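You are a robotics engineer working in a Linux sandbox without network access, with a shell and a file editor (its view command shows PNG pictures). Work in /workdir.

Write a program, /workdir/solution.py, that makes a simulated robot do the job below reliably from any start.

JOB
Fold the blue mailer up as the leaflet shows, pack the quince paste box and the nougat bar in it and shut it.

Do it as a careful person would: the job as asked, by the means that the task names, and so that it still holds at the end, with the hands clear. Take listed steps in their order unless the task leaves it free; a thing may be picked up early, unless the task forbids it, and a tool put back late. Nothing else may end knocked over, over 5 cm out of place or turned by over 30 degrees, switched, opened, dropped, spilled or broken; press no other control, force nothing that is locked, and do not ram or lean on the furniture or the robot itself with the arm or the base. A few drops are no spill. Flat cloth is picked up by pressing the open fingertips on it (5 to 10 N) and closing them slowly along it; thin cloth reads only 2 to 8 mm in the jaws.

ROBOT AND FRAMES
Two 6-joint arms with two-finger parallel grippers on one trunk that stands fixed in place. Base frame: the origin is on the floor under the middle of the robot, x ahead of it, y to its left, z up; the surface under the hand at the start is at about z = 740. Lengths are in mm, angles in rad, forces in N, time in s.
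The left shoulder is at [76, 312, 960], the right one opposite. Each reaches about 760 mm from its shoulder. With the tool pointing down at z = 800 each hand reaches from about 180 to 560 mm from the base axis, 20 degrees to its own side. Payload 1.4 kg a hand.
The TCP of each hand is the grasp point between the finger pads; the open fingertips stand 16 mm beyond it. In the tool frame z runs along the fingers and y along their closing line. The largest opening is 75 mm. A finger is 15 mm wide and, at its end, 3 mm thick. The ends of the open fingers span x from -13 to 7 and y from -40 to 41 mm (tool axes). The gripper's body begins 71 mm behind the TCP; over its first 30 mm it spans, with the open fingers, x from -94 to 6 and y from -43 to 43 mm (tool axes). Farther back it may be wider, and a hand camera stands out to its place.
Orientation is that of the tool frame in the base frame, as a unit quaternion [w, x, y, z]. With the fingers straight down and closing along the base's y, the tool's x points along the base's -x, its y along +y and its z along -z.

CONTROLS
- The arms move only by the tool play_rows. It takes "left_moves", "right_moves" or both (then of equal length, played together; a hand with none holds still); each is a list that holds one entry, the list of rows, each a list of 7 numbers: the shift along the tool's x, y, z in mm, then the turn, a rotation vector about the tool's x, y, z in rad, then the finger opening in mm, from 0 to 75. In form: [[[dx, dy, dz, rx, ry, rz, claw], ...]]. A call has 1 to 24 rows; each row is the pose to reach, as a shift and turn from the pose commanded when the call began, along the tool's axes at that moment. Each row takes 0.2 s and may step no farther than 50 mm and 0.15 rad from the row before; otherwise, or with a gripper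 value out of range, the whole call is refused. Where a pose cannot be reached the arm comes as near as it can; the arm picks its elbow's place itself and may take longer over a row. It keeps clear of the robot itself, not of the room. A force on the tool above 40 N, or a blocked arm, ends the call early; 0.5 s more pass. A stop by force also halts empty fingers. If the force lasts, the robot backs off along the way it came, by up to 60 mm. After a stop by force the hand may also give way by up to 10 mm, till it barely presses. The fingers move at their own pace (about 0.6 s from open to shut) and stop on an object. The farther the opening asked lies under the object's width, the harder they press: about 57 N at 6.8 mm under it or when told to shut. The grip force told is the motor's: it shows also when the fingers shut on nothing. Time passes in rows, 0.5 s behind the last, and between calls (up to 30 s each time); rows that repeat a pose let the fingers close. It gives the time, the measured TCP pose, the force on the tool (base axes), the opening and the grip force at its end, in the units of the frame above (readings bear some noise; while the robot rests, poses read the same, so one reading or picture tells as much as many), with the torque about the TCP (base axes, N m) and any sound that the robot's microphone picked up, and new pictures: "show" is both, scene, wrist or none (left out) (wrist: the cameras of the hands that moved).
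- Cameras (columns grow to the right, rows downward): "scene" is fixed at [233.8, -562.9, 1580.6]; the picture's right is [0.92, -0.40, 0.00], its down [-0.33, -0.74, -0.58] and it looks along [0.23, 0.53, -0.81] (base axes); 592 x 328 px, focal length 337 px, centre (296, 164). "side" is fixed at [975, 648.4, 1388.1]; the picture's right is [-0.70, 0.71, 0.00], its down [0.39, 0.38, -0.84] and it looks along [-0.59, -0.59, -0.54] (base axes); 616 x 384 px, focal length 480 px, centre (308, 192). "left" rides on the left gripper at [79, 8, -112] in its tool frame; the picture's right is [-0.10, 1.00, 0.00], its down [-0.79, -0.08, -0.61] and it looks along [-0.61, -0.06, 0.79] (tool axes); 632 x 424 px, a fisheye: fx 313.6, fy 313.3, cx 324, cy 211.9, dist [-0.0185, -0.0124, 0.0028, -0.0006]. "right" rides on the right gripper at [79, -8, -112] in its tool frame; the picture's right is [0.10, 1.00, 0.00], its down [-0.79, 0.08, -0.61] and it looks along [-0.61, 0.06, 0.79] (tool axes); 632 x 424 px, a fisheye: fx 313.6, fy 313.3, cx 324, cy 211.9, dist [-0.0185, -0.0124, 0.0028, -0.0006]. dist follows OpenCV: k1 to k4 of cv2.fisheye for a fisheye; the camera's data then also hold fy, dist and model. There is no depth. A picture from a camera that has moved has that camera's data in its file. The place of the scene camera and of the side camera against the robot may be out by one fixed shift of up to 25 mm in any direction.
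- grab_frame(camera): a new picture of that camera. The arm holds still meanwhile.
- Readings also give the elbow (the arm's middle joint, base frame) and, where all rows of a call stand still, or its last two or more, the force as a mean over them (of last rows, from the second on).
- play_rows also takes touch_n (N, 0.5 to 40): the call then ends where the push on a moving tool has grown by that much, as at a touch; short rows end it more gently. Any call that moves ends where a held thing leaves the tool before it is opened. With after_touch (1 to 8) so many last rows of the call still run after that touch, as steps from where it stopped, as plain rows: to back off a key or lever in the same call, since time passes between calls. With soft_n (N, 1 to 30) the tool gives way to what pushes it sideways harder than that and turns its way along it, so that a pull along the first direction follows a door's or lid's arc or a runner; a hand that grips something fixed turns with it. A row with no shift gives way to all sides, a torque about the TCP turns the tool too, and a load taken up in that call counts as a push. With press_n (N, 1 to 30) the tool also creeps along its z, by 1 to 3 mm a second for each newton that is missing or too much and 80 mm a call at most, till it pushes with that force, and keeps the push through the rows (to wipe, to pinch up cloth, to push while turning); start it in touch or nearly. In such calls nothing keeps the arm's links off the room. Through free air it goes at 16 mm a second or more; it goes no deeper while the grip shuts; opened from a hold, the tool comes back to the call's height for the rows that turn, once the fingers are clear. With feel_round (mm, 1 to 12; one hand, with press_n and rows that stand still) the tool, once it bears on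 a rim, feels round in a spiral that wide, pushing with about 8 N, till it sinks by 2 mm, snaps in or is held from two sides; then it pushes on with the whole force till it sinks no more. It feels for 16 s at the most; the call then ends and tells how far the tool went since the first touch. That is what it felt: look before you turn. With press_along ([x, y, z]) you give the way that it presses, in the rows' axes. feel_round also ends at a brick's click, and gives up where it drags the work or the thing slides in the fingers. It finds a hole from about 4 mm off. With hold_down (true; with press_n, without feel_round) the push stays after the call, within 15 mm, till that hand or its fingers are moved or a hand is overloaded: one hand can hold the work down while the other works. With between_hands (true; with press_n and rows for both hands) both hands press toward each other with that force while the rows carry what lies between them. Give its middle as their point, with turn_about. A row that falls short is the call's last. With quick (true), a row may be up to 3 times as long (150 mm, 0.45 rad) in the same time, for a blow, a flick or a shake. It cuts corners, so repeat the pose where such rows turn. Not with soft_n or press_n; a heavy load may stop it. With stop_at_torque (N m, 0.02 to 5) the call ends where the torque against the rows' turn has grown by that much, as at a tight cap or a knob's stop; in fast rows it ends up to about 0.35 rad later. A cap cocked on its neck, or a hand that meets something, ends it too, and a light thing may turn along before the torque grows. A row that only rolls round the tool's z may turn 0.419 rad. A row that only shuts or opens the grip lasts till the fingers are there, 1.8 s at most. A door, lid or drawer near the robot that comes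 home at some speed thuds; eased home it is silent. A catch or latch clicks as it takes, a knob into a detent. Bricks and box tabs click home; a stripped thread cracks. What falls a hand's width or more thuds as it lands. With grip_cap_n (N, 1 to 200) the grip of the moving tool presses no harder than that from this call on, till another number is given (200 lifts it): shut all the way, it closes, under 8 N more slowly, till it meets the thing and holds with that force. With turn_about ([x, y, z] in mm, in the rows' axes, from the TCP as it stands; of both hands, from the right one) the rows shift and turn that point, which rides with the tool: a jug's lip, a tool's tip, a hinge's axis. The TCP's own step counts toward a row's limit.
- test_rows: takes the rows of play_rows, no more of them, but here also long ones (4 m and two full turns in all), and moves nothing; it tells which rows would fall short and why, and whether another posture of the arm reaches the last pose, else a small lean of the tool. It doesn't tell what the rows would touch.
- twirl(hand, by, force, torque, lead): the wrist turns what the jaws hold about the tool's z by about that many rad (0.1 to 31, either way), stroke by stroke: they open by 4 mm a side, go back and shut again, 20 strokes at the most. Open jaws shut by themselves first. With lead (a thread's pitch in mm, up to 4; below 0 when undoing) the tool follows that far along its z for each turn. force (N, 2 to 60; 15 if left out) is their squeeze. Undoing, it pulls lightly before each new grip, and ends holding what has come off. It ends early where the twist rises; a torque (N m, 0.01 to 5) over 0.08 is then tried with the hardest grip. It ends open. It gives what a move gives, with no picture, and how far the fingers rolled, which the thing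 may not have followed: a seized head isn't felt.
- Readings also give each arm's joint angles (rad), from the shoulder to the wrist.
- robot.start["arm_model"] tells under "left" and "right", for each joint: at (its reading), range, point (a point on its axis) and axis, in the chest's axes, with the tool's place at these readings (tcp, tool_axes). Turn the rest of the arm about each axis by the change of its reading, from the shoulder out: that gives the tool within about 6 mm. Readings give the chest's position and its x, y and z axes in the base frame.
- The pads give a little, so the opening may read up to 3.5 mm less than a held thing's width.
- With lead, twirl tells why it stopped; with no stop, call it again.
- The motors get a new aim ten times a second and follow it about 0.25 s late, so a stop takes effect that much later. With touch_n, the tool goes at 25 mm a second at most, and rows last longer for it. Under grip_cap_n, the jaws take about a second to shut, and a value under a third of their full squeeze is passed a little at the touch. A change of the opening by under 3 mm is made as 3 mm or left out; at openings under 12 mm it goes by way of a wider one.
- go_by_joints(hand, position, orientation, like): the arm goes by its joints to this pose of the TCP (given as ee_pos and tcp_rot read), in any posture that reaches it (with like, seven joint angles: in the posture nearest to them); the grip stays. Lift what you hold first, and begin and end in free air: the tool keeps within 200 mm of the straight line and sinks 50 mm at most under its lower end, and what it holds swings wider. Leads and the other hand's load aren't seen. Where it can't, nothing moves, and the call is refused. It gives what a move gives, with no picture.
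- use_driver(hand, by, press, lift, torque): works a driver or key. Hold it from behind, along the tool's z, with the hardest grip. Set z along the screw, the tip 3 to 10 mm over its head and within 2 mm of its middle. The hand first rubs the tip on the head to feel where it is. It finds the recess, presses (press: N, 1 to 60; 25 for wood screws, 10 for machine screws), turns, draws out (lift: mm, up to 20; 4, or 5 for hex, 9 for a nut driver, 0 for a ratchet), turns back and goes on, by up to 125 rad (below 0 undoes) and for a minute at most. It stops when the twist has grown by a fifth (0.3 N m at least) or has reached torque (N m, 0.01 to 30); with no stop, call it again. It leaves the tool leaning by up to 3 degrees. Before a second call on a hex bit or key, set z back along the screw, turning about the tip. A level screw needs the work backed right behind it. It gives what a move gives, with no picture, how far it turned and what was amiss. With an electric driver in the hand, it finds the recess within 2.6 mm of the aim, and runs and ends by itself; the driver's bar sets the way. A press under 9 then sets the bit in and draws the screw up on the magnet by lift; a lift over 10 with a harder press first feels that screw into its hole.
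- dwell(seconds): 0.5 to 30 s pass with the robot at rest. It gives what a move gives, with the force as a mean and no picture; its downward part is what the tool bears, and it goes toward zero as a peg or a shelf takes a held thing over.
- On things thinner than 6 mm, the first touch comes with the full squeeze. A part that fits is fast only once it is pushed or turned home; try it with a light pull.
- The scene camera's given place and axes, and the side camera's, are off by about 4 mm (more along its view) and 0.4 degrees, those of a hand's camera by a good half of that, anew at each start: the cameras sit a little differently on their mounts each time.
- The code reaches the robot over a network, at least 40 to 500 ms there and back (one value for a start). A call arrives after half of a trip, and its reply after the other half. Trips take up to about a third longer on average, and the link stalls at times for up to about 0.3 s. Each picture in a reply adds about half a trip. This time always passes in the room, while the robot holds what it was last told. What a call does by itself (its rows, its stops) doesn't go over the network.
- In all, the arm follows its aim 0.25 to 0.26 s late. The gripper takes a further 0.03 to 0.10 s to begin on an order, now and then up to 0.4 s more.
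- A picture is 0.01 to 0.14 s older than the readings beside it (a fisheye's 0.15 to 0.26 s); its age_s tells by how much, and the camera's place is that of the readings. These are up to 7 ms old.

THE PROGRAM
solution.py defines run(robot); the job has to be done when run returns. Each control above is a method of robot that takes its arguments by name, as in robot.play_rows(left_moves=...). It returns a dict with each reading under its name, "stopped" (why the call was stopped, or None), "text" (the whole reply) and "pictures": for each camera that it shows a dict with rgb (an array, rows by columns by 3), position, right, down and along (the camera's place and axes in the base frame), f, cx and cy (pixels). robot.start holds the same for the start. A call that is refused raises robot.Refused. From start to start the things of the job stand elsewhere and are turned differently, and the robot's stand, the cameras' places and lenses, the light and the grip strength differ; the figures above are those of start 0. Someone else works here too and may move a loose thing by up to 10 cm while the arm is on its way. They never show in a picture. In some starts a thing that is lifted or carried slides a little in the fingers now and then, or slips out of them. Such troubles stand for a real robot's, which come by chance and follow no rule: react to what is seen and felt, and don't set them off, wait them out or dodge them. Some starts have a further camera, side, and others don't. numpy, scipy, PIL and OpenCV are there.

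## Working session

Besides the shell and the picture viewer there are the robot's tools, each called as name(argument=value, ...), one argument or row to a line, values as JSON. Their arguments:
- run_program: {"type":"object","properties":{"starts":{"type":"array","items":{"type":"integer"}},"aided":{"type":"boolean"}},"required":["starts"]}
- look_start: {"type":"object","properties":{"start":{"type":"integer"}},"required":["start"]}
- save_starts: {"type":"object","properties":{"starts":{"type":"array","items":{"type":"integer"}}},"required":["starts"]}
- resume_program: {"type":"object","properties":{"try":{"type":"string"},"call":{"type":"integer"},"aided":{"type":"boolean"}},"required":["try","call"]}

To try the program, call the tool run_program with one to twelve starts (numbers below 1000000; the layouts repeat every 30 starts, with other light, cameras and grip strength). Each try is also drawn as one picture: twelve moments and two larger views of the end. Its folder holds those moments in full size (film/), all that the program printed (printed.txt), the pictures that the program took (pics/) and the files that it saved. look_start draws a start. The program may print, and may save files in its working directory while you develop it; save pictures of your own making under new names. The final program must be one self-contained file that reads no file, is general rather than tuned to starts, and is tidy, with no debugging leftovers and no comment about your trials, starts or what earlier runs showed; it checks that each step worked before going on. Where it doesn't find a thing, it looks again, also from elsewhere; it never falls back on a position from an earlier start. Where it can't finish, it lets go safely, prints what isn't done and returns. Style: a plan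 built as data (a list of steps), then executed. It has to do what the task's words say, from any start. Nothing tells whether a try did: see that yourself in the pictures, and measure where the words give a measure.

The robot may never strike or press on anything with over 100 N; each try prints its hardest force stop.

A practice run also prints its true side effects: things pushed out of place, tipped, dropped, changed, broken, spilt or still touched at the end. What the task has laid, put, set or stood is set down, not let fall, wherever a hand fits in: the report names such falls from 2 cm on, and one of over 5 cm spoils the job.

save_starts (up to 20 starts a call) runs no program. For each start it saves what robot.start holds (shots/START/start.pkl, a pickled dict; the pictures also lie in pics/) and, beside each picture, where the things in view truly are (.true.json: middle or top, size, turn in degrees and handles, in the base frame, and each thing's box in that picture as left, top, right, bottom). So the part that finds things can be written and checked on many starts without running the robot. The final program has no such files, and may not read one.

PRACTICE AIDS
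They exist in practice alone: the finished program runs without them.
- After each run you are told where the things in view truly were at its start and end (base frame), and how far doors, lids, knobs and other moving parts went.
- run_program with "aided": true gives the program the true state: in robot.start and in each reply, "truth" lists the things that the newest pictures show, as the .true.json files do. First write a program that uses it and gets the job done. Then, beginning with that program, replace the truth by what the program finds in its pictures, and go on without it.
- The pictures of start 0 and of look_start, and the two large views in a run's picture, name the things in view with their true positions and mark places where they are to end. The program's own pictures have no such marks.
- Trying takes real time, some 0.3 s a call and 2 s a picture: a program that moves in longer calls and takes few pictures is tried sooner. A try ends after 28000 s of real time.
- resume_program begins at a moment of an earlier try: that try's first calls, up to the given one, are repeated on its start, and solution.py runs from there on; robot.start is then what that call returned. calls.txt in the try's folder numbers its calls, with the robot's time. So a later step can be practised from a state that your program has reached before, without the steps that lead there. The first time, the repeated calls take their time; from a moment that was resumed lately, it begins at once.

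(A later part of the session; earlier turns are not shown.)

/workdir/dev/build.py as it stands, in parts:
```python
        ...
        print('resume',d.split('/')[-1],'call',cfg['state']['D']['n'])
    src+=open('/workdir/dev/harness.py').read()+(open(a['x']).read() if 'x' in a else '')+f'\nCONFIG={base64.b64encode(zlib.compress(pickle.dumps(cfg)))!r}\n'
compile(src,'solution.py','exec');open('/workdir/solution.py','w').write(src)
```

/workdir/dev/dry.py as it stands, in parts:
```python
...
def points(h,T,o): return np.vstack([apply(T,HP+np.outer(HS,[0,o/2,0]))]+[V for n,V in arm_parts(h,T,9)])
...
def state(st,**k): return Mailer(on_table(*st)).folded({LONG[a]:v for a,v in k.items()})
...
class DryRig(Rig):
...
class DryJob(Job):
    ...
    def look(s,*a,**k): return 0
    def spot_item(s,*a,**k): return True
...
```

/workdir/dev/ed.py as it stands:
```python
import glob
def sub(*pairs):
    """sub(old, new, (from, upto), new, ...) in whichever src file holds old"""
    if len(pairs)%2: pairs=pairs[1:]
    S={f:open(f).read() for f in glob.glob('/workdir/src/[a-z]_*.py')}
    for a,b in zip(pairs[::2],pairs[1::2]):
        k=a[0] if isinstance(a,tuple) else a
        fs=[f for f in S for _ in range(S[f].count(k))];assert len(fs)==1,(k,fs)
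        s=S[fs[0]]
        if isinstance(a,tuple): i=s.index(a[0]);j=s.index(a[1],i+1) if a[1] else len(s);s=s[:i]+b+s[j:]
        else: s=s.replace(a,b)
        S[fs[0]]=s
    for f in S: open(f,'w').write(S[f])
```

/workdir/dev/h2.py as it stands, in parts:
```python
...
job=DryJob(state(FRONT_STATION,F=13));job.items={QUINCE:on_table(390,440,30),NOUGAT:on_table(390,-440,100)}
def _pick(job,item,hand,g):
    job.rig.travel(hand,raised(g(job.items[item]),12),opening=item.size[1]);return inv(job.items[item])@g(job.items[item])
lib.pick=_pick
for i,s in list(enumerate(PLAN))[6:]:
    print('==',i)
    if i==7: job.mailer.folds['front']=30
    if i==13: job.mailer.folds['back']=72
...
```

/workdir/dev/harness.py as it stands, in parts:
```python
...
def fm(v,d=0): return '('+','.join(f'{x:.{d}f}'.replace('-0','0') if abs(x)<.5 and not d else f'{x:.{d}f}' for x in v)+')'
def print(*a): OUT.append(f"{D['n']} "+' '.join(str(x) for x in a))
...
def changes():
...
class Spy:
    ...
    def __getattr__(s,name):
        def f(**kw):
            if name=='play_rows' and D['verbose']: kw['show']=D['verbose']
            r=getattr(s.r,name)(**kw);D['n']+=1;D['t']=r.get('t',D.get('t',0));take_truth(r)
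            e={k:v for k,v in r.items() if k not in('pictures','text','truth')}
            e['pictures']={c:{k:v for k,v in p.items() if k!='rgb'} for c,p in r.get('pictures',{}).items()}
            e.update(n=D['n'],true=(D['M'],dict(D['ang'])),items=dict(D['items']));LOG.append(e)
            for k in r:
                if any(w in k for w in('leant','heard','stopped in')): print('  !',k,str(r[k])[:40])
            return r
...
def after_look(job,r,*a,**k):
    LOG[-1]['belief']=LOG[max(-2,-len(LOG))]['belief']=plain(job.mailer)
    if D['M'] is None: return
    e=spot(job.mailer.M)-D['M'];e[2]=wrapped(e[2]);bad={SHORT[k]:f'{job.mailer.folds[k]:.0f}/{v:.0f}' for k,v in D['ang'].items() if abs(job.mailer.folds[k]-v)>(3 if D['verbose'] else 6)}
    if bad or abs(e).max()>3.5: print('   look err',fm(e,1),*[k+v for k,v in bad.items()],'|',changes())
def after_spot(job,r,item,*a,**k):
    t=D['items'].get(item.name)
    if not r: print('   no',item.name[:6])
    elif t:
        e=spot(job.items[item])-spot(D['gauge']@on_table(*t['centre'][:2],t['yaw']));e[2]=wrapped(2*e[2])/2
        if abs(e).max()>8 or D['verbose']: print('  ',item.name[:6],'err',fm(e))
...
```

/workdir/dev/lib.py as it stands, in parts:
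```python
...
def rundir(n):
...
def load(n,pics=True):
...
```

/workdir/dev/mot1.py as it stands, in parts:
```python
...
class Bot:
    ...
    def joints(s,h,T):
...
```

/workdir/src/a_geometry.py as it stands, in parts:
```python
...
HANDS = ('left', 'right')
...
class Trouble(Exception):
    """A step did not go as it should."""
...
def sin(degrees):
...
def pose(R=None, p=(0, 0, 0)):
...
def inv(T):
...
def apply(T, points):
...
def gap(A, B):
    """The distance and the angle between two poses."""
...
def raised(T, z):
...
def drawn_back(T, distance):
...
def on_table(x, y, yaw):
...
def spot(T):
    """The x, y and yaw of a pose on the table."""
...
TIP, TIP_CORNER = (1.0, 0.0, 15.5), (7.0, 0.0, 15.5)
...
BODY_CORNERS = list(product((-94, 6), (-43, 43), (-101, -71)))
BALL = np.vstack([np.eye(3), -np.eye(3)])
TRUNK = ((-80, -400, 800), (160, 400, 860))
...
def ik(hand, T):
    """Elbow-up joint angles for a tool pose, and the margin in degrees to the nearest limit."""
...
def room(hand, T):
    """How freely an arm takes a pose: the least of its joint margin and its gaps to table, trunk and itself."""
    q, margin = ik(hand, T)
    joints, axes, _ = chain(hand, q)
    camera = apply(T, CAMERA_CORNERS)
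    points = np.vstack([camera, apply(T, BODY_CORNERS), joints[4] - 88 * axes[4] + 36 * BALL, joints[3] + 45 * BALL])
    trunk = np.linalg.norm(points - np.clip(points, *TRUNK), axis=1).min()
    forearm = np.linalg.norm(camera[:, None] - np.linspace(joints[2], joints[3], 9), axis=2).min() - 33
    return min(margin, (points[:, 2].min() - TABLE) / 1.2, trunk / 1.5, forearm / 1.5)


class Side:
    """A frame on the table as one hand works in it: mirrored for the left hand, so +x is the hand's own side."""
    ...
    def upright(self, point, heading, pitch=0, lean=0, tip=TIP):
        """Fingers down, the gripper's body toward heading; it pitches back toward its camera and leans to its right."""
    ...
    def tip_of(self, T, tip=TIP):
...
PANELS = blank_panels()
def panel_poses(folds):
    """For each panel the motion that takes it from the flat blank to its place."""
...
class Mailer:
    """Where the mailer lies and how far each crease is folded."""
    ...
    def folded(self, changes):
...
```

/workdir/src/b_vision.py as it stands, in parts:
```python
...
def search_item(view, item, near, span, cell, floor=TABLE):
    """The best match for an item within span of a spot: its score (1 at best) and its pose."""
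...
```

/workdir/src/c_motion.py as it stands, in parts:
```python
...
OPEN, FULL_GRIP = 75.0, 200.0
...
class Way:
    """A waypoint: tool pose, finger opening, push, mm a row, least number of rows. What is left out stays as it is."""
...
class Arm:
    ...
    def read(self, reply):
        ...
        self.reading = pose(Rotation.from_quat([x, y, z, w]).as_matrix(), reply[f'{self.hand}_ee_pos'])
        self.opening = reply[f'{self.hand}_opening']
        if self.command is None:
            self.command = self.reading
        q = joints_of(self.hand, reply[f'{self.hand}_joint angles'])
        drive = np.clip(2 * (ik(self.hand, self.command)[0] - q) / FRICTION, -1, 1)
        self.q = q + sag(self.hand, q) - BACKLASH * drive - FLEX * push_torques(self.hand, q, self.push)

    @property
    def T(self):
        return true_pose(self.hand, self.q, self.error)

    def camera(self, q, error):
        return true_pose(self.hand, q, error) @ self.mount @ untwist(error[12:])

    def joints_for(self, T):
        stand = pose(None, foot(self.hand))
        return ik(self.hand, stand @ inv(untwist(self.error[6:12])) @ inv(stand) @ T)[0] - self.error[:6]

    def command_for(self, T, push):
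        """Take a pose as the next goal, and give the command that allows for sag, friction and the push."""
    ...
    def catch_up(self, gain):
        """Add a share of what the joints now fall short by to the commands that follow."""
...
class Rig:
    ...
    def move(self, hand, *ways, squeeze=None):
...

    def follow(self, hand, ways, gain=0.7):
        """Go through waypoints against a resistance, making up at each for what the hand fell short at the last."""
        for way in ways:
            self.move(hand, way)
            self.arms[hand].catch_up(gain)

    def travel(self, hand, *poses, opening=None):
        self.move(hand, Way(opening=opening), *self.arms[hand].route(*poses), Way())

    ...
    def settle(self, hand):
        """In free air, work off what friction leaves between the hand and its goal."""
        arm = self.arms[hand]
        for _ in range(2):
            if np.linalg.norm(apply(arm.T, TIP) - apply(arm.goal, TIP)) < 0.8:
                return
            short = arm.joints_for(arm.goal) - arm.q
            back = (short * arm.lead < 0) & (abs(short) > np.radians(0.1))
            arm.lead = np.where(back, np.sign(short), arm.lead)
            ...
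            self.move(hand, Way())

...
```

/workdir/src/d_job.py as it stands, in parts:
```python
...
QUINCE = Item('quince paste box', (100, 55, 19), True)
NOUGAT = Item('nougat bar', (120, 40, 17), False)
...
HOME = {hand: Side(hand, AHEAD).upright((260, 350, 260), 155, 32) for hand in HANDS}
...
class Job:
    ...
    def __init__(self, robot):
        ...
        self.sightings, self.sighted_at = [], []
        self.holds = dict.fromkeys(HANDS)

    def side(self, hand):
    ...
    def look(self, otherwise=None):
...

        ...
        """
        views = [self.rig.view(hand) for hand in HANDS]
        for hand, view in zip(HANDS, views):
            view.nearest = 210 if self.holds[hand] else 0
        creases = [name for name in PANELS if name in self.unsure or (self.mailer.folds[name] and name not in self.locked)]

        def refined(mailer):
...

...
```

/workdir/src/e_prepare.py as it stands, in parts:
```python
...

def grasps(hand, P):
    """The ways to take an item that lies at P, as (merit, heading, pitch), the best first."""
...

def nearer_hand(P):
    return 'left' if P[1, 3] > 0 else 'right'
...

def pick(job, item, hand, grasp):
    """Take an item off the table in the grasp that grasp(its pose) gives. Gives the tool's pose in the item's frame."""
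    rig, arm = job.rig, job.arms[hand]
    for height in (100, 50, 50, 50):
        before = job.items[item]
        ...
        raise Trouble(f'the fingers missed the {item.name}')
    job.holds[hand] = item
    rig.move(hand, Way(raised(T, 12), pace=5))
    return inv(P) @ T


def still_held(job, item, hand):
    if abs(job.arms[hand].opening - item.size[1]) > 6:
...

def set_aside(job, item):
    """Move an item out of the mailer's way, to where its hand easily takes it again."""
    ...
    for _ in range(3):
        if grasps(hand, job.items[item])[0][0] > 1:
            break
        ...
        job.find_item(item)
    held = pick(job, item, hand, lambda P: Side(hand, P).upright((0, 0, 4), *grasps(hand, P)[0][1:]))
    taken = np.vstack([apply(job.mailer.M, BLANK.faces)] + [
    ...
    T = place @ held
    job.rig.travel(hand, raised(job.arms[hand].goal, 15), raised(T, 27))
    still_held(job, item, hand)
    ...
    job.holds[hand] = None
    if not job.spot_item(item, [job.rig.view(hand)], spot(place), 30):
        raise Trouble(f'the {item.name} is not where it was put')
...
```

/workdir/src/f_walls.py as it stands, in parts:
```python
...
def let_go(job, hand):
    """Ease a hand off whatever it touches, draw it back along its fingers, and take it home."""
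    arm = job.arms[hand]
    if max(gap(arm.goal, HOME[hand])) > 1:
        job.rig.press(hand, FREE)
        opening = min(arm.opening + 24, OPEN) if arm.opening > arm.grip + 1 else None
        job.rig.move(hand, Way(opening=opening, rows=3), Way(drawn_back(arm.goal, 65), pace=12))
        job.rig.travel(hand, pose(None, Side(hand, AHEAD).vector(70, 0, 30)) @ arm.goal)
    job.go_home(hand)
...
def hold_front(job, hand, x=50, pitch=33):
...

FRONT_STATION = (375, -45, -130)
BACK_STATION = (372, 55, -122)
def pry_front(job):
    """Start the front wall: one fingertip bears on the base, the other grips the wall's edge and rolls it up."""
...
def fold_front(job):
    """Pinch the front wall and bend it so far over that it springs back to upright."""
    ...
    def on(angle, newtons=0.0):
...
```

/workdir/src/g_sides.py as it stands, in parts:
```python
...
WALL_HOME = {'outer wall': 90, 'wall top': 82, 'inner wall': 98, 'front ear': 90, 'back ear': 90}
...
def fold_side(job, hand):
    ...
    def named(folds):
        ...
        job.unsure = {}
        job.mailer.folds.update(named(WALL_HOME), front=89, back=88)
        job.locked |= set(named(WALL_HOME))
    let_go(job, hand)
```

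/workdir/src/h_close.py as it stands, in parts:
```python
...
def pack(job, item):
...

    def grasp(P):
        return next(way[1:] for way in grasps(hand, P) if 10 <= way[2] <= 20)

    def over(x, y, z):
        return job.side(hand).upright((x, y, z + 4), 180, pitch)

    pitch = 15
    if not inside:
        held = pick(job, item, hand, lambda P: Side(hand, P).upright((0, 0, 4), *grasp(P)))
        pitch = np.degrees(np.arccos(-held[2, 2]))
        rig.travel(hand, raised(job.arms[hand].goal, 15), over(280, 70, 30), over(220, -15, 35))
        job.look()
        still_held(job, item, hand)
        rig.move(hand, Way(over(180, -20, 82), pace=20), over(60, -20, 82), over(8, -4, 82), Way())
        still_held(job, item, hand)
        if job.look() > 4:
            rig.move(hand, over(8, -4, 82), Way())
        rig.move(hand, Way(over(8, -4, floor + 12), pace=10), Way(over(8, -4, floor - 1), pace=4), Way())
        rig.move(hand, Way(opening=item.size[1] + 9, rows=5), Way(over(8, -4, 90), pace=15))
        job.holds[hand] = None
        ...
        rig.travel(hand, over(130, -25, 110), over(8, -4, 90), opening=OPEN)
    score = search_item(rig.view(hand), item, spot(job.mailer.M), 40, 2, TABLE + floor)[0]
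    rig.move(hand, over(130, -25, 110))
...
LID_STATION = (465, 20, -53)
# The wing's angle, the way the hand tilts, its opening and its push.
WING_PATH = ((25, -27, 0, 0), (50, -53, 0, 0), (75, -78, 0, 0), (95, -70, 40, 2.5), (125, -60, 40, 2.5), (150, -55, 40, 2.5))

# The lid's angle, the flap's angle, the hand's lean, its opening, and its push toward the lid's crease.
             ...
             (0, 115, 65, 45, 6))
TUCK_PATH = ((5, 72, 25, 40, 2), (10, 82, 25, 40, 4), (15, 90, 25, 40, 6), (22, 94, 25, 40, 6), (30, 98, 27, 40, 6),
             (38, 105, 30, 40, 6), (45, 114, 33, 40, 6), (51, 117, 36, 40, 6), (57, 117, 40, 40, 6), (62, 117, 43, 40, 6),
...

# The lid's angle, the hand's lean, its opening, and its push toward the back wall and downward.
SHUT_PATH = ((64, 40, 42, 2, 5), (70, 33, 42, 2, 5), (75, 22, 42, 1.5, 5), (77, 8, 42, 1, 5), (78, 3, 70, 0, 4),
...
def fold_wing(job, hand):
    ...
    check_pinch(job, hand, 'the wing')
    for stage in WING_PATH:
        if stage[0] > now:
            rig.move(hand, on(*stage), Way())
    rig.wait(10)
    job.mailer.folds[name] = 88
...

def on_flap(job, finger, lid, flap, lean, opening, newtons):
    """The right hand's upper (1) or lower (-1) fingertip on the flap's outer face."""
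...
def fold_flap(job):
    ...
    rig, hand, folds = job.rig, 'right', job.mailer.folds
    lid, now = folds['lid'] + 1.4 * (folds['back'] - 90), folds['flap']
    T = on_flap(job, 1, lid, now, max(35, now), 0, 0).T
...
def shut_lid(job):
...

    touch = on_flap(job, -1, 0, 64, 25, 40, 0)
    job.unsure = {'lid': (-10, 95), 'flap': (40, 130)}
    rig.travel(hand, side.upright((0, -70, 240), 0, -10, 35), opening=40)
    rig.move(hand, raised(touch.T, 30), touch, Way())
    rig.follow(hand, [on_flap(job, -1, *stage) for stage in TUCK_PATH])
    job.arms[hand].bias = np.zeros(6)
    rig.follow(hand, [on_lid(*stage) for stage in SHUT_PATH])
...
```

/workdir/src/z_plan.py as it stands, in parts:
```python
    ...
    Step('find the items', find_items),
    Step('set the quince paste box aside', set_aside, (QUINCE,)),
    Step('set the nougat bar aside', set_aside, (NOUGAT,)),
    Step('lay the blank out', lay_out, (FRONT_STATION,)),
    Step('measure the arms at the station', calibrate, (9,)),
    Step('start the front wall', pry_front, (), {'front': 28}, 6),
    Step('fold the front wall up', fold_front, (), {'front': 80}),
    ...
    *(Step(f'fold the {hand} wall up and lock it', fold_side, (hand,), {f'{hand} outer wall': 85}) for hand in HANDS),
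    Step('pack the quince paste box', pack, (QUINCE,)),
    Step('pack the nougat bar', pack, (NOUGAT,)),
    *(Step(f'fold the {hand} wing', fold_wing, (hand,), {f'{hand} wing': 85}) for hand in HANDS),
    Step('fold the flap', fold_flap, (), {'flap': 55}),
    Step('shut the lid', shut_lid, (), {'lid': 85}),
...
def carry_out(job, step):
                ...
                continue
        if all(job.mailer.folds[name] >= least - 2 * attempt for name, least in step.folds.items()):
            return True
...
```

View /workdir/dev/m.png

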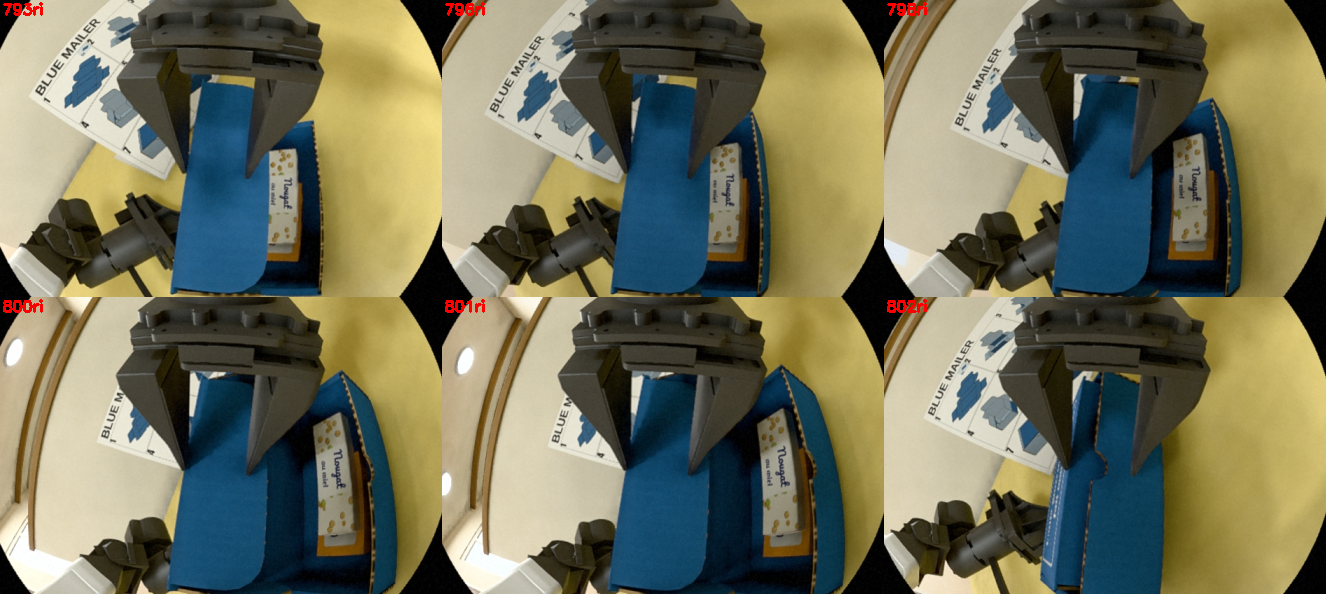

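```bash
cd /workdir/dev; grep '^[0-9]* r(' ../runs/060_start31/out.txt | awk '$1>789 && $1<803 {print $1,$4}' | paste -sd' '; grep '^[0-9]* r(' ../runs/060_start43/out.txt | awk '$1>866' | cut -c1-75 | paste -sd';'; cat > q.py <<'E'
from dry import *
ims=[]
for e in load('60.31',False):
    if e['n'] in(796,798,800,801):
        m=Mailer(on_table(*e['true'][0])).folded(e['true'][1]);P={h:points(h,e['T'][h],e[h+'_opening']) for h in HANDS}
        print(e['n'],Side('left',m.M).tip_of(e['T']['left']),e['left_contact_force'],cKDTree(P['left']).query(P['right'])[0].min().round(),np.degrees(ik('right',e['T']['right'])[0]),np.degrees(ik('right',e['rows'][-1][1])[0]))
E
python3 q.py; python3 sh.py 60.31 3 0.7 o=true right:796,800,801
```

```text
791 F(0,3,2) 792 F(0,4,1) 793 F(-1,2,2) 794 F(-1,4,3) 795 F(0,2,4) 796 F(1,1,6) 797 F(0,-2,8) 798 F(0,-4,12) 799 F(1,-4,15) 800 F(0,-5,19) 801 F(-1,-4,16) 802 F(0,-5,2)
869 r(0,33,197) e(1,0,1) F(0,3,2) o40 |  L12 T59;870 r(0,21,187) e(1,-1,1) F(0,2,5) o40 |  L17 T76;871 r(-3,12,176) e(-2,-1,0) F(-1,0,6) o40 |  L22 T89;872 r(-2,0,166) e(-1,-2,1) F(-1,-2,6) o40 |  L29;873 r(-3,-18,147) e(-2,-8,-5) F(0,-2,5) o40 |  L42 T92;874 r(-2,-27,133) e(0,-5,-4) F(1,-2,4) o40 | (466,15,-54) L51;875 r(-1,-32,123) e(3,-1,-1) F(2,-3,4) o40 | (472,18,-51) L57 T95;876 r(-4,-36,110) e(1,-2,-4) F(2,-4,2) o40 |  L65;877 r(-1,-36,110) e(4,4,5) F(1,-3,2) o40 |  L60 T101;878 r(-4,-27,109) e(2,15,13) F(0,-3,2) o40 |  L52 T117;879 r(-2,-33,99) e(4,12,11) F(0,-3,3) o40 |  L59 T114;880 r(-4,-40,89) e(3,5,0) F(0,-1,4) o43 |  L66 T104;881 r(-2,-41,85) e(5,7,2) F(0,-1,4) o43 |  L70;882 r(-3,-47,77) e(4,2,-3) F(1,-1,1) o43 | (469,16,-50) L78 T100;883 r(-6,-50,79) e(0,-2,-3) F(-1,0,2) o43 | (466,15,-50) L80;884 r(-9,-66,81) e(-1,-6,0) F(0,-2,1) o70 | (465,13,-50) ;885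 r(-9,-66,72) e(-1,-5,-1) F(1,0,3) o70 |  L86 T93;886 r(-9,-66,64) e(-1,-4,0) F(2,0,5) o70 |  L91 T88;887 r(-9,-65,65) e(-1,-3,1) F(1,-1,12) o70 |  
796 [ 9.5 65.8 21.1] [4.1, 1.3, -1.5] 115.0 [28.2 27.6 97.2 22.6 75.8 84. ] [28.3 29.  98.1 24.1 76.6 83.8]
798 [ 9.5 65.8 21.1] [2.7, 0.1, -0.1] 110.0 [ 27.9  25.5 108.6   2.7  74.3  84.4] [ 27.9  27.6 109.9   7.7  75.8  83.9]
800 [10.2 66.6 21.1] [4.6, 2.2, -1.3] 103.0 [ 27.7  27.8 119.5 -23.6  73.5  85.7] [ 27.5  27.5 120.7 -10.   74.8  84.1]
801 [ 9.3 67.4 19.9] [6.1, 2.1, -2.3] 105.0 [ 27.5  28.7 123.1 -30.1  73.6  85.5] [ 27.3  28.5 123.8 -16.   74.5  84.2]
3
```

View /workdir/dev/m.png

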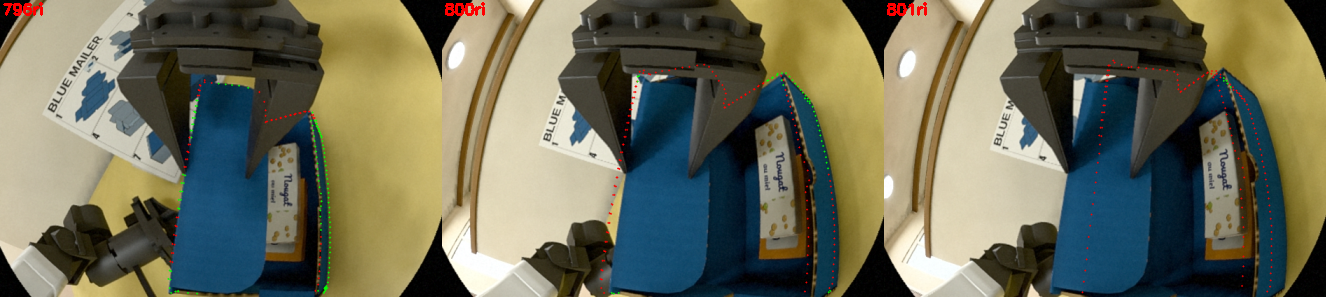

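```bash
cd /workdir/dev; cat > q.py <<'E'
from dry import *
for r in('59.4','60.32','60.43','60.53','60.31'):
    o=[];last=0
    ck=pickle.load(open(rundir(r)+'/ck.pkl','rb'))
    for e in load(r,False):
        if ck[6]['D']['n']<e['n']<=ck[7]['D']['n'] and 'left_opening' in e:
            F=e['true'][1]['front']
            if abs(F-last)>.9: o.append(f"{F:.0f}/o{e['right_opening']:.0f}");last=F
    print(r,e and np.round(ck[6]['D']['M']),np.round(ck[7]['D']['M']),*o)
for L,T in((45,90),(45,95),(45,105),(45,118),(52,118),(58,118),(63,118),(68,116)):
    p=panel_poses({'back':90,'lid':L,'flap':T});d=apply(p['lid'],(0,206,0))-apply(p['flap'],(0,271.4,0));print((L,T,round(np.degrees(np.arctan2(d[2],d[1]))),round(np.linalg.norm(d))),end=' ')
print()
job=DryJob(state(LID_STATION,**BOX,lW=90,rW=90))
for L,T in((0,60),(10,82),(25,88),(45,90)):
    print(L,[(ln,round(room('right',on_flap(job,-1,L,T,ln,70,0).T))) for ln in(-10,0,10,20)])
E
python3 q.py
```

```text
59.4 [ 381.  -51. -130.] [ 376.  -46. -129.] 10/o61 18/o61 4/o45 5/o75 14/o60 23/o60 31/o59 10/o74 30/o59 48/o58 68/o58 37/o73
60.32 [ 372.  -48. -128.] [ 366.  -43. -127.] 8/o62 16/o62 2/o44 3/o75 11/o61 20/o61 28/o59 8/o74 9/o75 26/o60 46/o59 66/o58 36/o73
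60.43 [ 380.  -42. -135.] [ 379.  -42. -125.] 9/o68 19/o67 29/o67 11/o74 31/o65 49/o58 69/o58 38/o73
60.53 [ 375.  -37. -129.] [ 372.  -36. -129.] 8/o68 16/o66 25/o65 9/o74 26/o60 46/o59 66/o58 35/o73
60.31 [ 375.  -43. -134.] [ 373.  -40. -134.] 9/o63 18/o62 26/o61 10/o74 28/o60 48/o59 68/o58 37/o73
(45, 90, 4, 48) (45, 95, 7, 47) (45, 105, 12, 42) (45, 118, 20, 36) (52, 118, 27, 36) (58, 118, 33, 36) (63, 118, 38, 36) (68, 116, 42, 37) 
0 [(-10, -69), (0, -50), (10, -30), (20, -11)]
10 [(-10, -53), (0, -34), (10, -16), (20, 23)]
25 [(-10, -37), (0, -19), (10, 11), (20, 34)]
45 [(-10, -20), (0, 2), (10, 27), (20, 36)]
```

```bash
cd /workdir/dev && cat > p1.py <<'E'
from ed import sub
sub(
"        creases = [name for name in PANELS if name in self.unsure or (self.mailer.folds[name] and name not in self.locked)]\n",
"        loose = ('back', 'lid') if self.mailer.folds['back'] else ()\n        creases = [name for name in PANELS if name in self.unsure or (name in loose and name not in self.locked)]\n",
"""        views = [self.rig.view(hand) for hand in HANDS]
        for hand, view in zip(HANDS, views):
""","""        hands = [hand for hand in HANDS if hand not in self.loads]
        views = [self.rig.view(hand) for hand in hands]
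        for hand, view in zip(hands, views):
""",
"        self.holds = dict.fromkeys(HANDS)\n","        self.holds, self.loads = dict.fromkeys(HANDS), {}\n",
"    job.holds[hand] = item\n","    job.loads[hand] = [T]\n",
("def still_held(job, item, hand):","def set_aside"),'''def carry_item(job, item, hand, *poses):
    job.rig.travel(hand, *poses)
    job.loads[hand] += poses
    if abs(job.arms[hand].opening - item.size[1]) > 6:
        del job.loads[hand]
        raise Trouble(f'the {item.name} slipped out of the fingers')


def put_down(job, hand, T, gap_aside=9):
    """Lower the hand's load to a pose, open a little, and rise."""
    job.rig.move(hand, Way(raised(T, 12), pace=10), Way(raised(T, -1), pace=4), Way())
    del job.loads[hand]
    job.rig.move(hand, Way(opening=job.arms[hand].opening + gap_aside, rows=5), Way(raised(T, 85), pace=15))


''',
("    job.rig.travel(hand, raised(job.arms[hand].goal, 15), raised(T, 27))","    if not job.spot_item(item, [job.rig.view(hand)], spot(place)"),
"    carry_item(job, item, hand, raised(job.arms[hand].goal, 15), raised(T, 27))\n    put_down(job, hand, T, 14)\n",
("def grasps(hand, P):","def nearer_hand"),'''def best_grasp(hand, P, pitches=range(-25, 41, 5)):
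    """The best way to take an item that lies at P: its merit, and the hand's heading, pitch and lean."""
    def merit(way):
        T = Side(hand, P).upright((0, 0, 4), *way)
        return min(room(hand, T), room(hand, drawn_back(T, 50)), 12) - 0.1 * abs(way[1]) - 0.35 * abs(way[2]), way

    return max(map(merit, product((0, 180), pitches, (0, -10, 10, -20, 20))))


''',
"grasps(hand, job.items[item])[0][0] > 1:","best_grasp(hand, job.items[item])[0] > 0 or job.items[item][0, 3] < 400:",
("def pick(job, item, hand, grasp):","    for height in"),'''def pick(job, item, hand, pitches=range(-25, 41, 5)):
    """Take an item off the table. Gives the hand's heading and pitch on it."""
    rig, arm = job.rig, job.arms[hand]

    def grasp(P):
        return Side(hand, P).upright((0, 0, 4), *best_grasp(hand, P, pitches)[1])

''',
"    return inv(P) @ T\n","    return best_grasp(hand, P, pitches)[1][:2]\n",
"    held = pick(job, item, hand, lambda P: Side(hand, P).upright((0, 0, 4), *grasps(hand, P)[0][1:]))","    held = Side(hand, pose()).upright((0, 0, 4), *pick(job, item, hand))",
("    def grasp(P):\n        return next(","    score = search_item(rig.view(hand)"),'''    def over(x, y, z):
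        return job.side(hand).upright((x, y, z + 4), 180, pitch, -5)

    pitch = 20
    if not inside:
        pitch = pick(job, item, hand, (15, 20, 25))[1]
        carry_item(job, item, hand, raised(job.arms[hand].goal, 15), over(280, 70, 30), over(220, -15, 35))
        job.look()
        carry_item(job, item, hand, over(180, -15, 85), over(60, -12, 85), over(5, 6, 85))
        if job.look() > 4:
            carry_item(job, item, hand, over(5, 6, 85))
        put_down(job, hand, over(5, 6, floor + 1))
    else:
        del job.items[item]
        rig.travel(hand, over(130, -20, 110), over(5, 0, 90), opening=OPEN)
''',
"""    arm = job.arms[hand]
    if max(gap(arm.goal, HOME[hand])) > 1:
""","""    arm = job.arms[hand]
    if hand in job.loads:
        job.rig.travel(hand, *job.loads[hand][:0:-1])
        put_down(job, hand, job.loads[hand][0])
    if max(gap(arm.goal, HOME[hand])) > 25:
""",
"""    points = np.vstack([camera, apply(T, BODY_CORNERS), joints[4] - 88 * axes[4] + 36 * BALL, joints[3] + 45 * BALL])
    trunk = np.linalg.norm(points - np.clip(points, *TRUNK), axis=1).min()
""","""    points = np.vstack([apply(T, BODY_CORNERS), camera, joints[4] - 88 * axes[4] + 36 * BALL, joints[3] + 45 * BALL])
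    gaps = np.linalg.norm(points - np.clip(points, *TRUNK), axis=1)
    trunk = min(gaps.min(), gaps[:len(BODY_CORNERS)].min() - 42)
""",
"least - 2 * attempt","least - min(2 * attempt, 4)",
"{'front': 28}, 6)","{'front': 28}, 8)",
"set_aside, (QUINCE,))","set_aside, (QUINCE,), tries=6)","set_aside, (NOUGAT,))","set_aside, (NOUGAT,), tries=6)",
"pack, (QUINCE,))","pack, (QUINCE,), tries=6)","pack, (NOUGAT,))","pack, (NOUGAT,), tries=6)",
"wing': 85}","wing': 83}","{'flap': 55}","{'flap': 48}",
"FRONT_STATION = (375, -45, -130)","FRONT_STATION = (372, -58, -131)",
("    def follow(self, hand, ways, gain=0.7):","    def travel"),'''    def follow(self, hand, ways, gain=0.7, repeats=1):
        """Go through waypoints against a resistance, making up at each for what the hand fell short at the last."""
        arm = self.arms[hand]
        for way in ways:
            for _ in range(repeats):
                self.move(hand, way)
                arm.catch_up(gain)
                if arm.shortfall < 6:
                    break

''',
"    def camera(self, q, error):","    @property\n    def shortfall(self):\n        return np.linalg.norm(apply(self.T, TIP) - apply(self.goal, TIP))\n\n    def camera(self, q, error):",
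"if np.linalg.norm(apply(arm.T, TIP) - apply(arm.goal, TIP)) < 0.8:","if arm.shortfall < 0.8:",
"""    for stage in WING_PATH:
        if stage[0] > now:
            rig.move(hand, on(*stage), Way())
""","""    rig.follow(hand, [on(*stage) for stage in WING_PATH if stage[0] > now], 0.5)
""",
"(125, -60, 40, 2.5), (150, -55, 40, 2.5))","(125, -60, 40, 2.5),\n             (150, -55, 40, 2.5), (158, -55, 40, 2.5))",
("TUCK_PATH = ","# The lid's angle, the hand's lean"),'''LID_PATH = ((8, 75, 24, 70, 3), (15, 85, 21, 70, 4), (22, 88, 18, 70, 5), (30, 90, 15, 70, 5), (38, 92, 12, 70, 5),
            (45, 95, 10, 70, 5))
TUCK_PATH = ((45, 97, 10, 47, 5), (45, 105, 13, 42, 6), (46, 116, 20, 37, 6), (52, 116, 26, 37, 6), (58, 116, 32, 37, 6),
             (63, 116, 37, 37, 6), (68, 116, 42, 37, 6))

''',
"touch = on_flap(job, -1, 0, 64, 25, 40, 0)","touch = on_flap(job, -1, lid_angle(job), job.mailer.folds['flap'], 27, 70, 0)",
"side.upright((0, -70, 240), 0, -10, 35), opening=40)","side.upright((0, -70, 240), 0, -10, 35), opening=70)",
"    rig.follow(hand, [on_flap(job, -1, *stage) for stage in TUCK_PATH])\n","    rig.follow(hand, [on_flap(job, -1, *stage) for stage in LID_PATH + TUCK_PATH], 0.6, 3)\n",
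"    lid, now = folds['lid'] + 1.4 * (folds['back'] - 90), folds['flap']","    lid, now = lid_angle(job), folds['flap']",
"def on_flap(job,",'''def lid_angle(job):
    """The lid's angle as if the back wall stood upright."""
    return job.mailer.folds['lid'] + 1.4 * (job.mailer.folds['back'] - 90)


def on_flap(job,''',
"        job.locked |= set(named(WALL_HOME))\n","        job.locked |= {'back', *named(WALL_HOME)}\n",
"front=89, back=88)","front=89, back=89)",
)
E
python3 p1.py; python3 - <<'E'
s=open('h2.py').read()
i=s.index('def _pick');j=s.index('lib.pick=')
s=s[:i]+"def _pick(job,item,hand,ps):\n    P=job.items[item];w=best_grasp(hand,P,ps)[1];T=Side(hand,P).upright((0,0,4),*w);job.loads[hand]=[T];job.rig.travel(hand,raised(T,12),opening=item.size[1]);return w[:2]\n"+s[j:]
s=s.replace("    if i==7:","    if i==9: job.mailer.folds['right wing']=-5\n    if i==15: job.mailer.folds['lid']=6\n    if i==7:")
open('h2.py','w').write(s)
E
python3 h2.py 16 20 | cut -c1-130 | grep -v APART; cat > q.py <<'E'
from dry import *
import time
for s in range(30):
    o=[]
    tr={}
    for f in glob.glob(f'/workdir/shots/{s}/pics/*.true.json'):
        j=json.load(open(f));tr.update({t['name']:t for t in (j if isinstance(j,list) else j['things'])})
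    for nm in('quince paste box','nougat bar'):
        if nm in tr:
            P=on_table(*tr[nm]['centre'][:2],tr[nm]['yaw']);t0=time.time();g=best_grasp(nearer_hand(P),P)
            if g[0]<8.5: print(s,nm[0],spot(P),round(g[0],1),g[1],round(time.time()-t0,2))
E
python3 q.py
```

```text
== 6
== 7
10 approach:36 ROOM(1, 'r', 12)  of14
11 fold_front:145 ROOM(3, 'r', 2)  r:F/fin5@5 of8
== 8
50 fold_back:234 ROOM(-1, 'r', 3)  of4
60 fold_back:243 ROOM(3, 'r', 0)  of15
== 9
66 approach:36 ROOM(2, 'l', 12)  of14
67 hold_front:49 ROOM(2, 'l', 0)  of7
68 hold_front:51 ROOM(7, 'l', 0)  l:F/tip-31@0 of7
69 carry:73 ROOM(7, 'l', 0)  l:F/tip-31@4 of15
== 10
== 11
== 12
== 13
== 14
== 15
202 let_go:28 ROOM(3, 'r', 6)  of8
203 let_go:29 ROOM(5, 'r', 0)  of13
== 16
215 let_go:25   l:F/tip-29@0 of3
216 let_go:27   l:F/tip11@4 of9
217 let_go:28 ROOM(3, 'l', 6)  of8
218 let_go:29 ROOM(5, 'l', 0)  of13
222 put_down:112   r:L/body7@0 r:T/w46@7 of11
223 put_down:114   r:L/fin3@10 r:T/fin3@10 of11
224 pack:26   r:L/fin6@0 r:T/fin6@0 of5
== 17
== 18
== 19
== 20
291 shut_lid:134   r:T/tip-22@10 of11
292 shut_lid:135   r:T/tip-19@0 of3
293 shut_lid:135   r:T/fin0@0 of3
294 shut_lid:135   r:T/tip0@2 r:L/tip2@2 of3
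295 shut_lid:135   r:L/tip-2@0 r:T/fin-19@2 of3
296 shut_lid:135   r:L/fin9@0 r:T/fin-28@1 of3
297 shut_lid:135   r:T/fin-28@1 r:rW/fin10@2 of3
298 shut_lid:135   r:T/fin-23@0 of3
299 shut_lid:135   r:T/fin-11@0 of3
300 shut_lid:135   r:T/fin-3@0 of3
301 shut_lid:135   r:T/body7@0 of3
304 shut_lid:135   r:F/tip10@2 of3
305 shut_lid:137   r:F/tip9@0 of3
306 shut_lid:137   r:F/tip7@1 of2
307 shut_lid:137   r:F/tip8@0 of3
308 shut_lid:137   r:F/tip11@0 r:rW/fin11@2 of3
309 shut_lid:137   r:rW/fin-0@0 of3
310 shut_lid:137   r:rW/fin7@0 of2
311 shut_lid:137   r:rW/fin9@0 r:T/w49@1 of2
312 shut_lid:137   r:T/w49@0 r:rW/fin10@0 of3
313 let_go:25   r:L/tip-33@0 of6
314 let_go:27   r:L/tip-33@0 of9
317 let_go:25   l:B/tip1@0 of3
318 let_go:27   l:B/tip1@0 of9
319 let_go:28 ROOM(4, 'l', 6)  of8
3 q [703. 348. 107.] -18.8 (180, -5, 20) 0.04
17 n [232.  36. -92.] 4.5 (180, 5, 20) 0.04
21 n [ 626. -172.  110.] 5.0 (180, 0, 20) 0.04
```

```bash
cd /workdir/dev && cat > q.py <<'E'
from dry import *
import lib,io,contextlib
P=on_table(232,36,-92)
for h in HANDS:
  for ln in(0,10,14):
    r=sorted([(round(min(room(h,T),room(h,drawn_back(T,50)),room(h,raised(T,28))),1),hd,p,l) for hd in(0,180) for p in range(-25,41,5) for l in(ln,-ln) for T in[Side(h,P).upright((0,0,7),hd,p,l)]])[-1];print(h,r)
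# station study
rows=[]
def mv(s,ways,squeeze=None):
    import inspect;fr=[f for f in inspect.stack(0) if '/src/' in f.filename and f.function in('pry_front','fold_front','hold_front')][0]
    for h in ways:
        a=s.arms[h]
        for T,o,p in a.rows(ways[h]):
            if np.linalg.norm(T[:3,3]-s.job.mailer.M[:3,3])<190: rows.append((h,inv(s.job.mailer.M)@T,f'{fr.function}{fr.lineno}'))
        a.goal=T;a.opening=a.grip=o if o or squeeze!=14 else 62;a.q=ik(h,T)[0]
DryRig.move_all=mv
job=DryJob(state(FRONT_STATION,F=10));pry_front(job);job.mailer.folds['front']=36;fold_front(job);hold_front(job,'left',40,15)
rows=rows[::2]
def score(st):
    M=on_table(*st);d={}
    for h,T,n in rows: d[n]=min(d.get(n,99),room(h,M@T))
    return {k:round(v) for k,v in d.items() if v<11}
for st in product((372,388),(-45,-65,-85),(-125,-133)): print(st,score(st))
E
python3 q.py
```

```text
left (np.float64(-7.3), 180, 40, 0)
left (np.float64(1.9), 180, 15, 10)
left (np.float64(6.3), 180, 10, 14)
right (np.float64(-8.1), 180, -20, 0)
right (np.float64(2.0), 180, -10, 10)
right (np.float64(6.2), 180, -5, 14)
(372, -45, -125) {'fold_front142': -6, 'fold_front145': 1, 'fold_front146': 9, 'fold_front149': 2}
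(372, -45, -133) {'fold_front142': 5, 'fold_front145': 6}
(372, -65, -125) {'fold_front142': -6, 'fold_front145': 1, 'fold_front146': 9, 'fold_front149': 1}
(372, -65, -133) {'fold_front142': 5, 'fold_front145': 6}
(372, -85, -125) {'fold_front142': -6, 'fold_front145': 1, 'fold_front146': 9, 'fold_front149': 0, 'fold_front152': 11}
(372, -85, -133) {'fold_front142': 5, 'fold_front145': 6}
(388, -45, -125) {'fold_front142': 3, 'fold_front149': -10, 'fold_front152': 3}
(388, -45, -133) {}
(388, -65, -125) {'fold_front142': 3, 'fold_front149': -12, 'fold_front152': 3}
(388, -65, -133) {}
(388, -85, -125) {'fold_front142': 3, 'fold_front149': -15, 'fold_front152': 3}
(388, -85, -133) {}
```

```bash
cd /workdir/dev && sed -i 's/^for st in product.*/for st in product((370,394),(-43,-67),(-131,-139)): print(st,score(st))/; 3,6d' q.py && python3 q.py; cat > p1.py <<'E'
from ed import sub
sub(
"FRONT_STATION = (372, -58, -131)","FRONT_STATION = (381, -55, -135)",
("def best_grasp(hand, P","def nearer_hand"),'''def on_item(item, hand, P, heading, pitch, lean=0):
    """Fingers either side of the middle of an item that lies at P."""
    return Side(hand, P).upright((0, 0, 4 + 0.4 * item.size[1] * abs(sin(lean))), heading, pitch, lean)


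def best_grasp(item, hand, P, pitches=PITCHES):
    """The best way to take an item that lies at P: its merit, and the hand's heading, pitch and lean."""
    def merit(way):
        T = on_item(item, hand, P, *way)
        return min(room(hand, T), room(hand, drawn_back(T, 50)), 10) - 0.1 * abs(way[1]) - 0.5 * abs(way[2]), way

    return max(map(merit, product((0, 180), pitches, (0, -7, 7, -13, 13))))


''',
"def viewpoints(","PITCHES = range(-25, 41, 5)\n\n\ndef viewpoints(",
"best_grasp(hand, job.items[item])[0]","best_grasp(item, hand, job.items[item])[0]",
"def pick(job, item, hand, pitches=range(-25, 41, 5)):","def pick(job, item, hand, pitches=PITCHES):",
"return Side(hand, P).upright((0, 0, 4), *best_grasp(hand, P, pitches)[1])","return on_item(item, hand, P, *best_grasp(item, hand, P, pitches)[1])",
"    return best_grasp(hand, P, pitches)[1][:2]\n","    return heading, pitch\n",
"    T = grasp(P)\n","    T, (heading, pitch, lean) = grasp(P), best_grasp(item, hand, P, pitches)[1]\n",
"    rig.move(hand, raised(T, 28), Way())\n    rig.settle(hand)","    rig.move(hand, raised(T, 28), Way(opening=item.size[1] + 20 if lean else OPEN))\n    rig.settle(hand)",
"Side(hand, pose()).upright((0, 0, 4), *pick(job, item, hand))","on_item(item, hand, pose(), *pick(job, item, hand))",
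)
E
python3 p1.py; sed -i 's/best_grasp(hand,P,ps)/best_grasp(item,hand,P,ps)/' h2.py; python3 h2.py >/dev/null; python3 - <<'E'
s=open('harness.py').read()
s=s.replace("    if bad or abs(e).max()>3.5: print(","    new={k:v for k,v in bad.items() if k not in D.get('bad',())};D['bad']=bad;bad=new\n    if bad or abs(e).max()>3.5: print(").replace("(3 if D['verbose'] else 6)","6").replace(",'|',changes())\ndef after_spot",")\ndef after_spot").replace("'   look err',fm(e,1)","'look',fm(e)")
s=s.replace("print('  !',k,str(r[k])[:40])","print('  !',k[:7],str(r[k])[:14])")
open('harness.py','w').write(s)
E
python3 build.py v=17-20 show=none
```

```text
(370, -43, -131) {'fold_front142': 1, 'fold_front145': 5, 'fold_front146': 11}
(370, -43, -139) {'fold_front142': 9, 'fold_front145': 9}
(370, -67, -131) {'fold_front142': 1, 'fold_front145': 5, 'fold_front146': 11}
(370, -67, -139) {'fold_front142': 9, 'fold_front145': 9}
(394, -43, -131) {'fold_front149': 7}
(394, -43, -139) {}
(394, -67, -131) {'fold_front149': 5}
(394, -67, -139) {}
```

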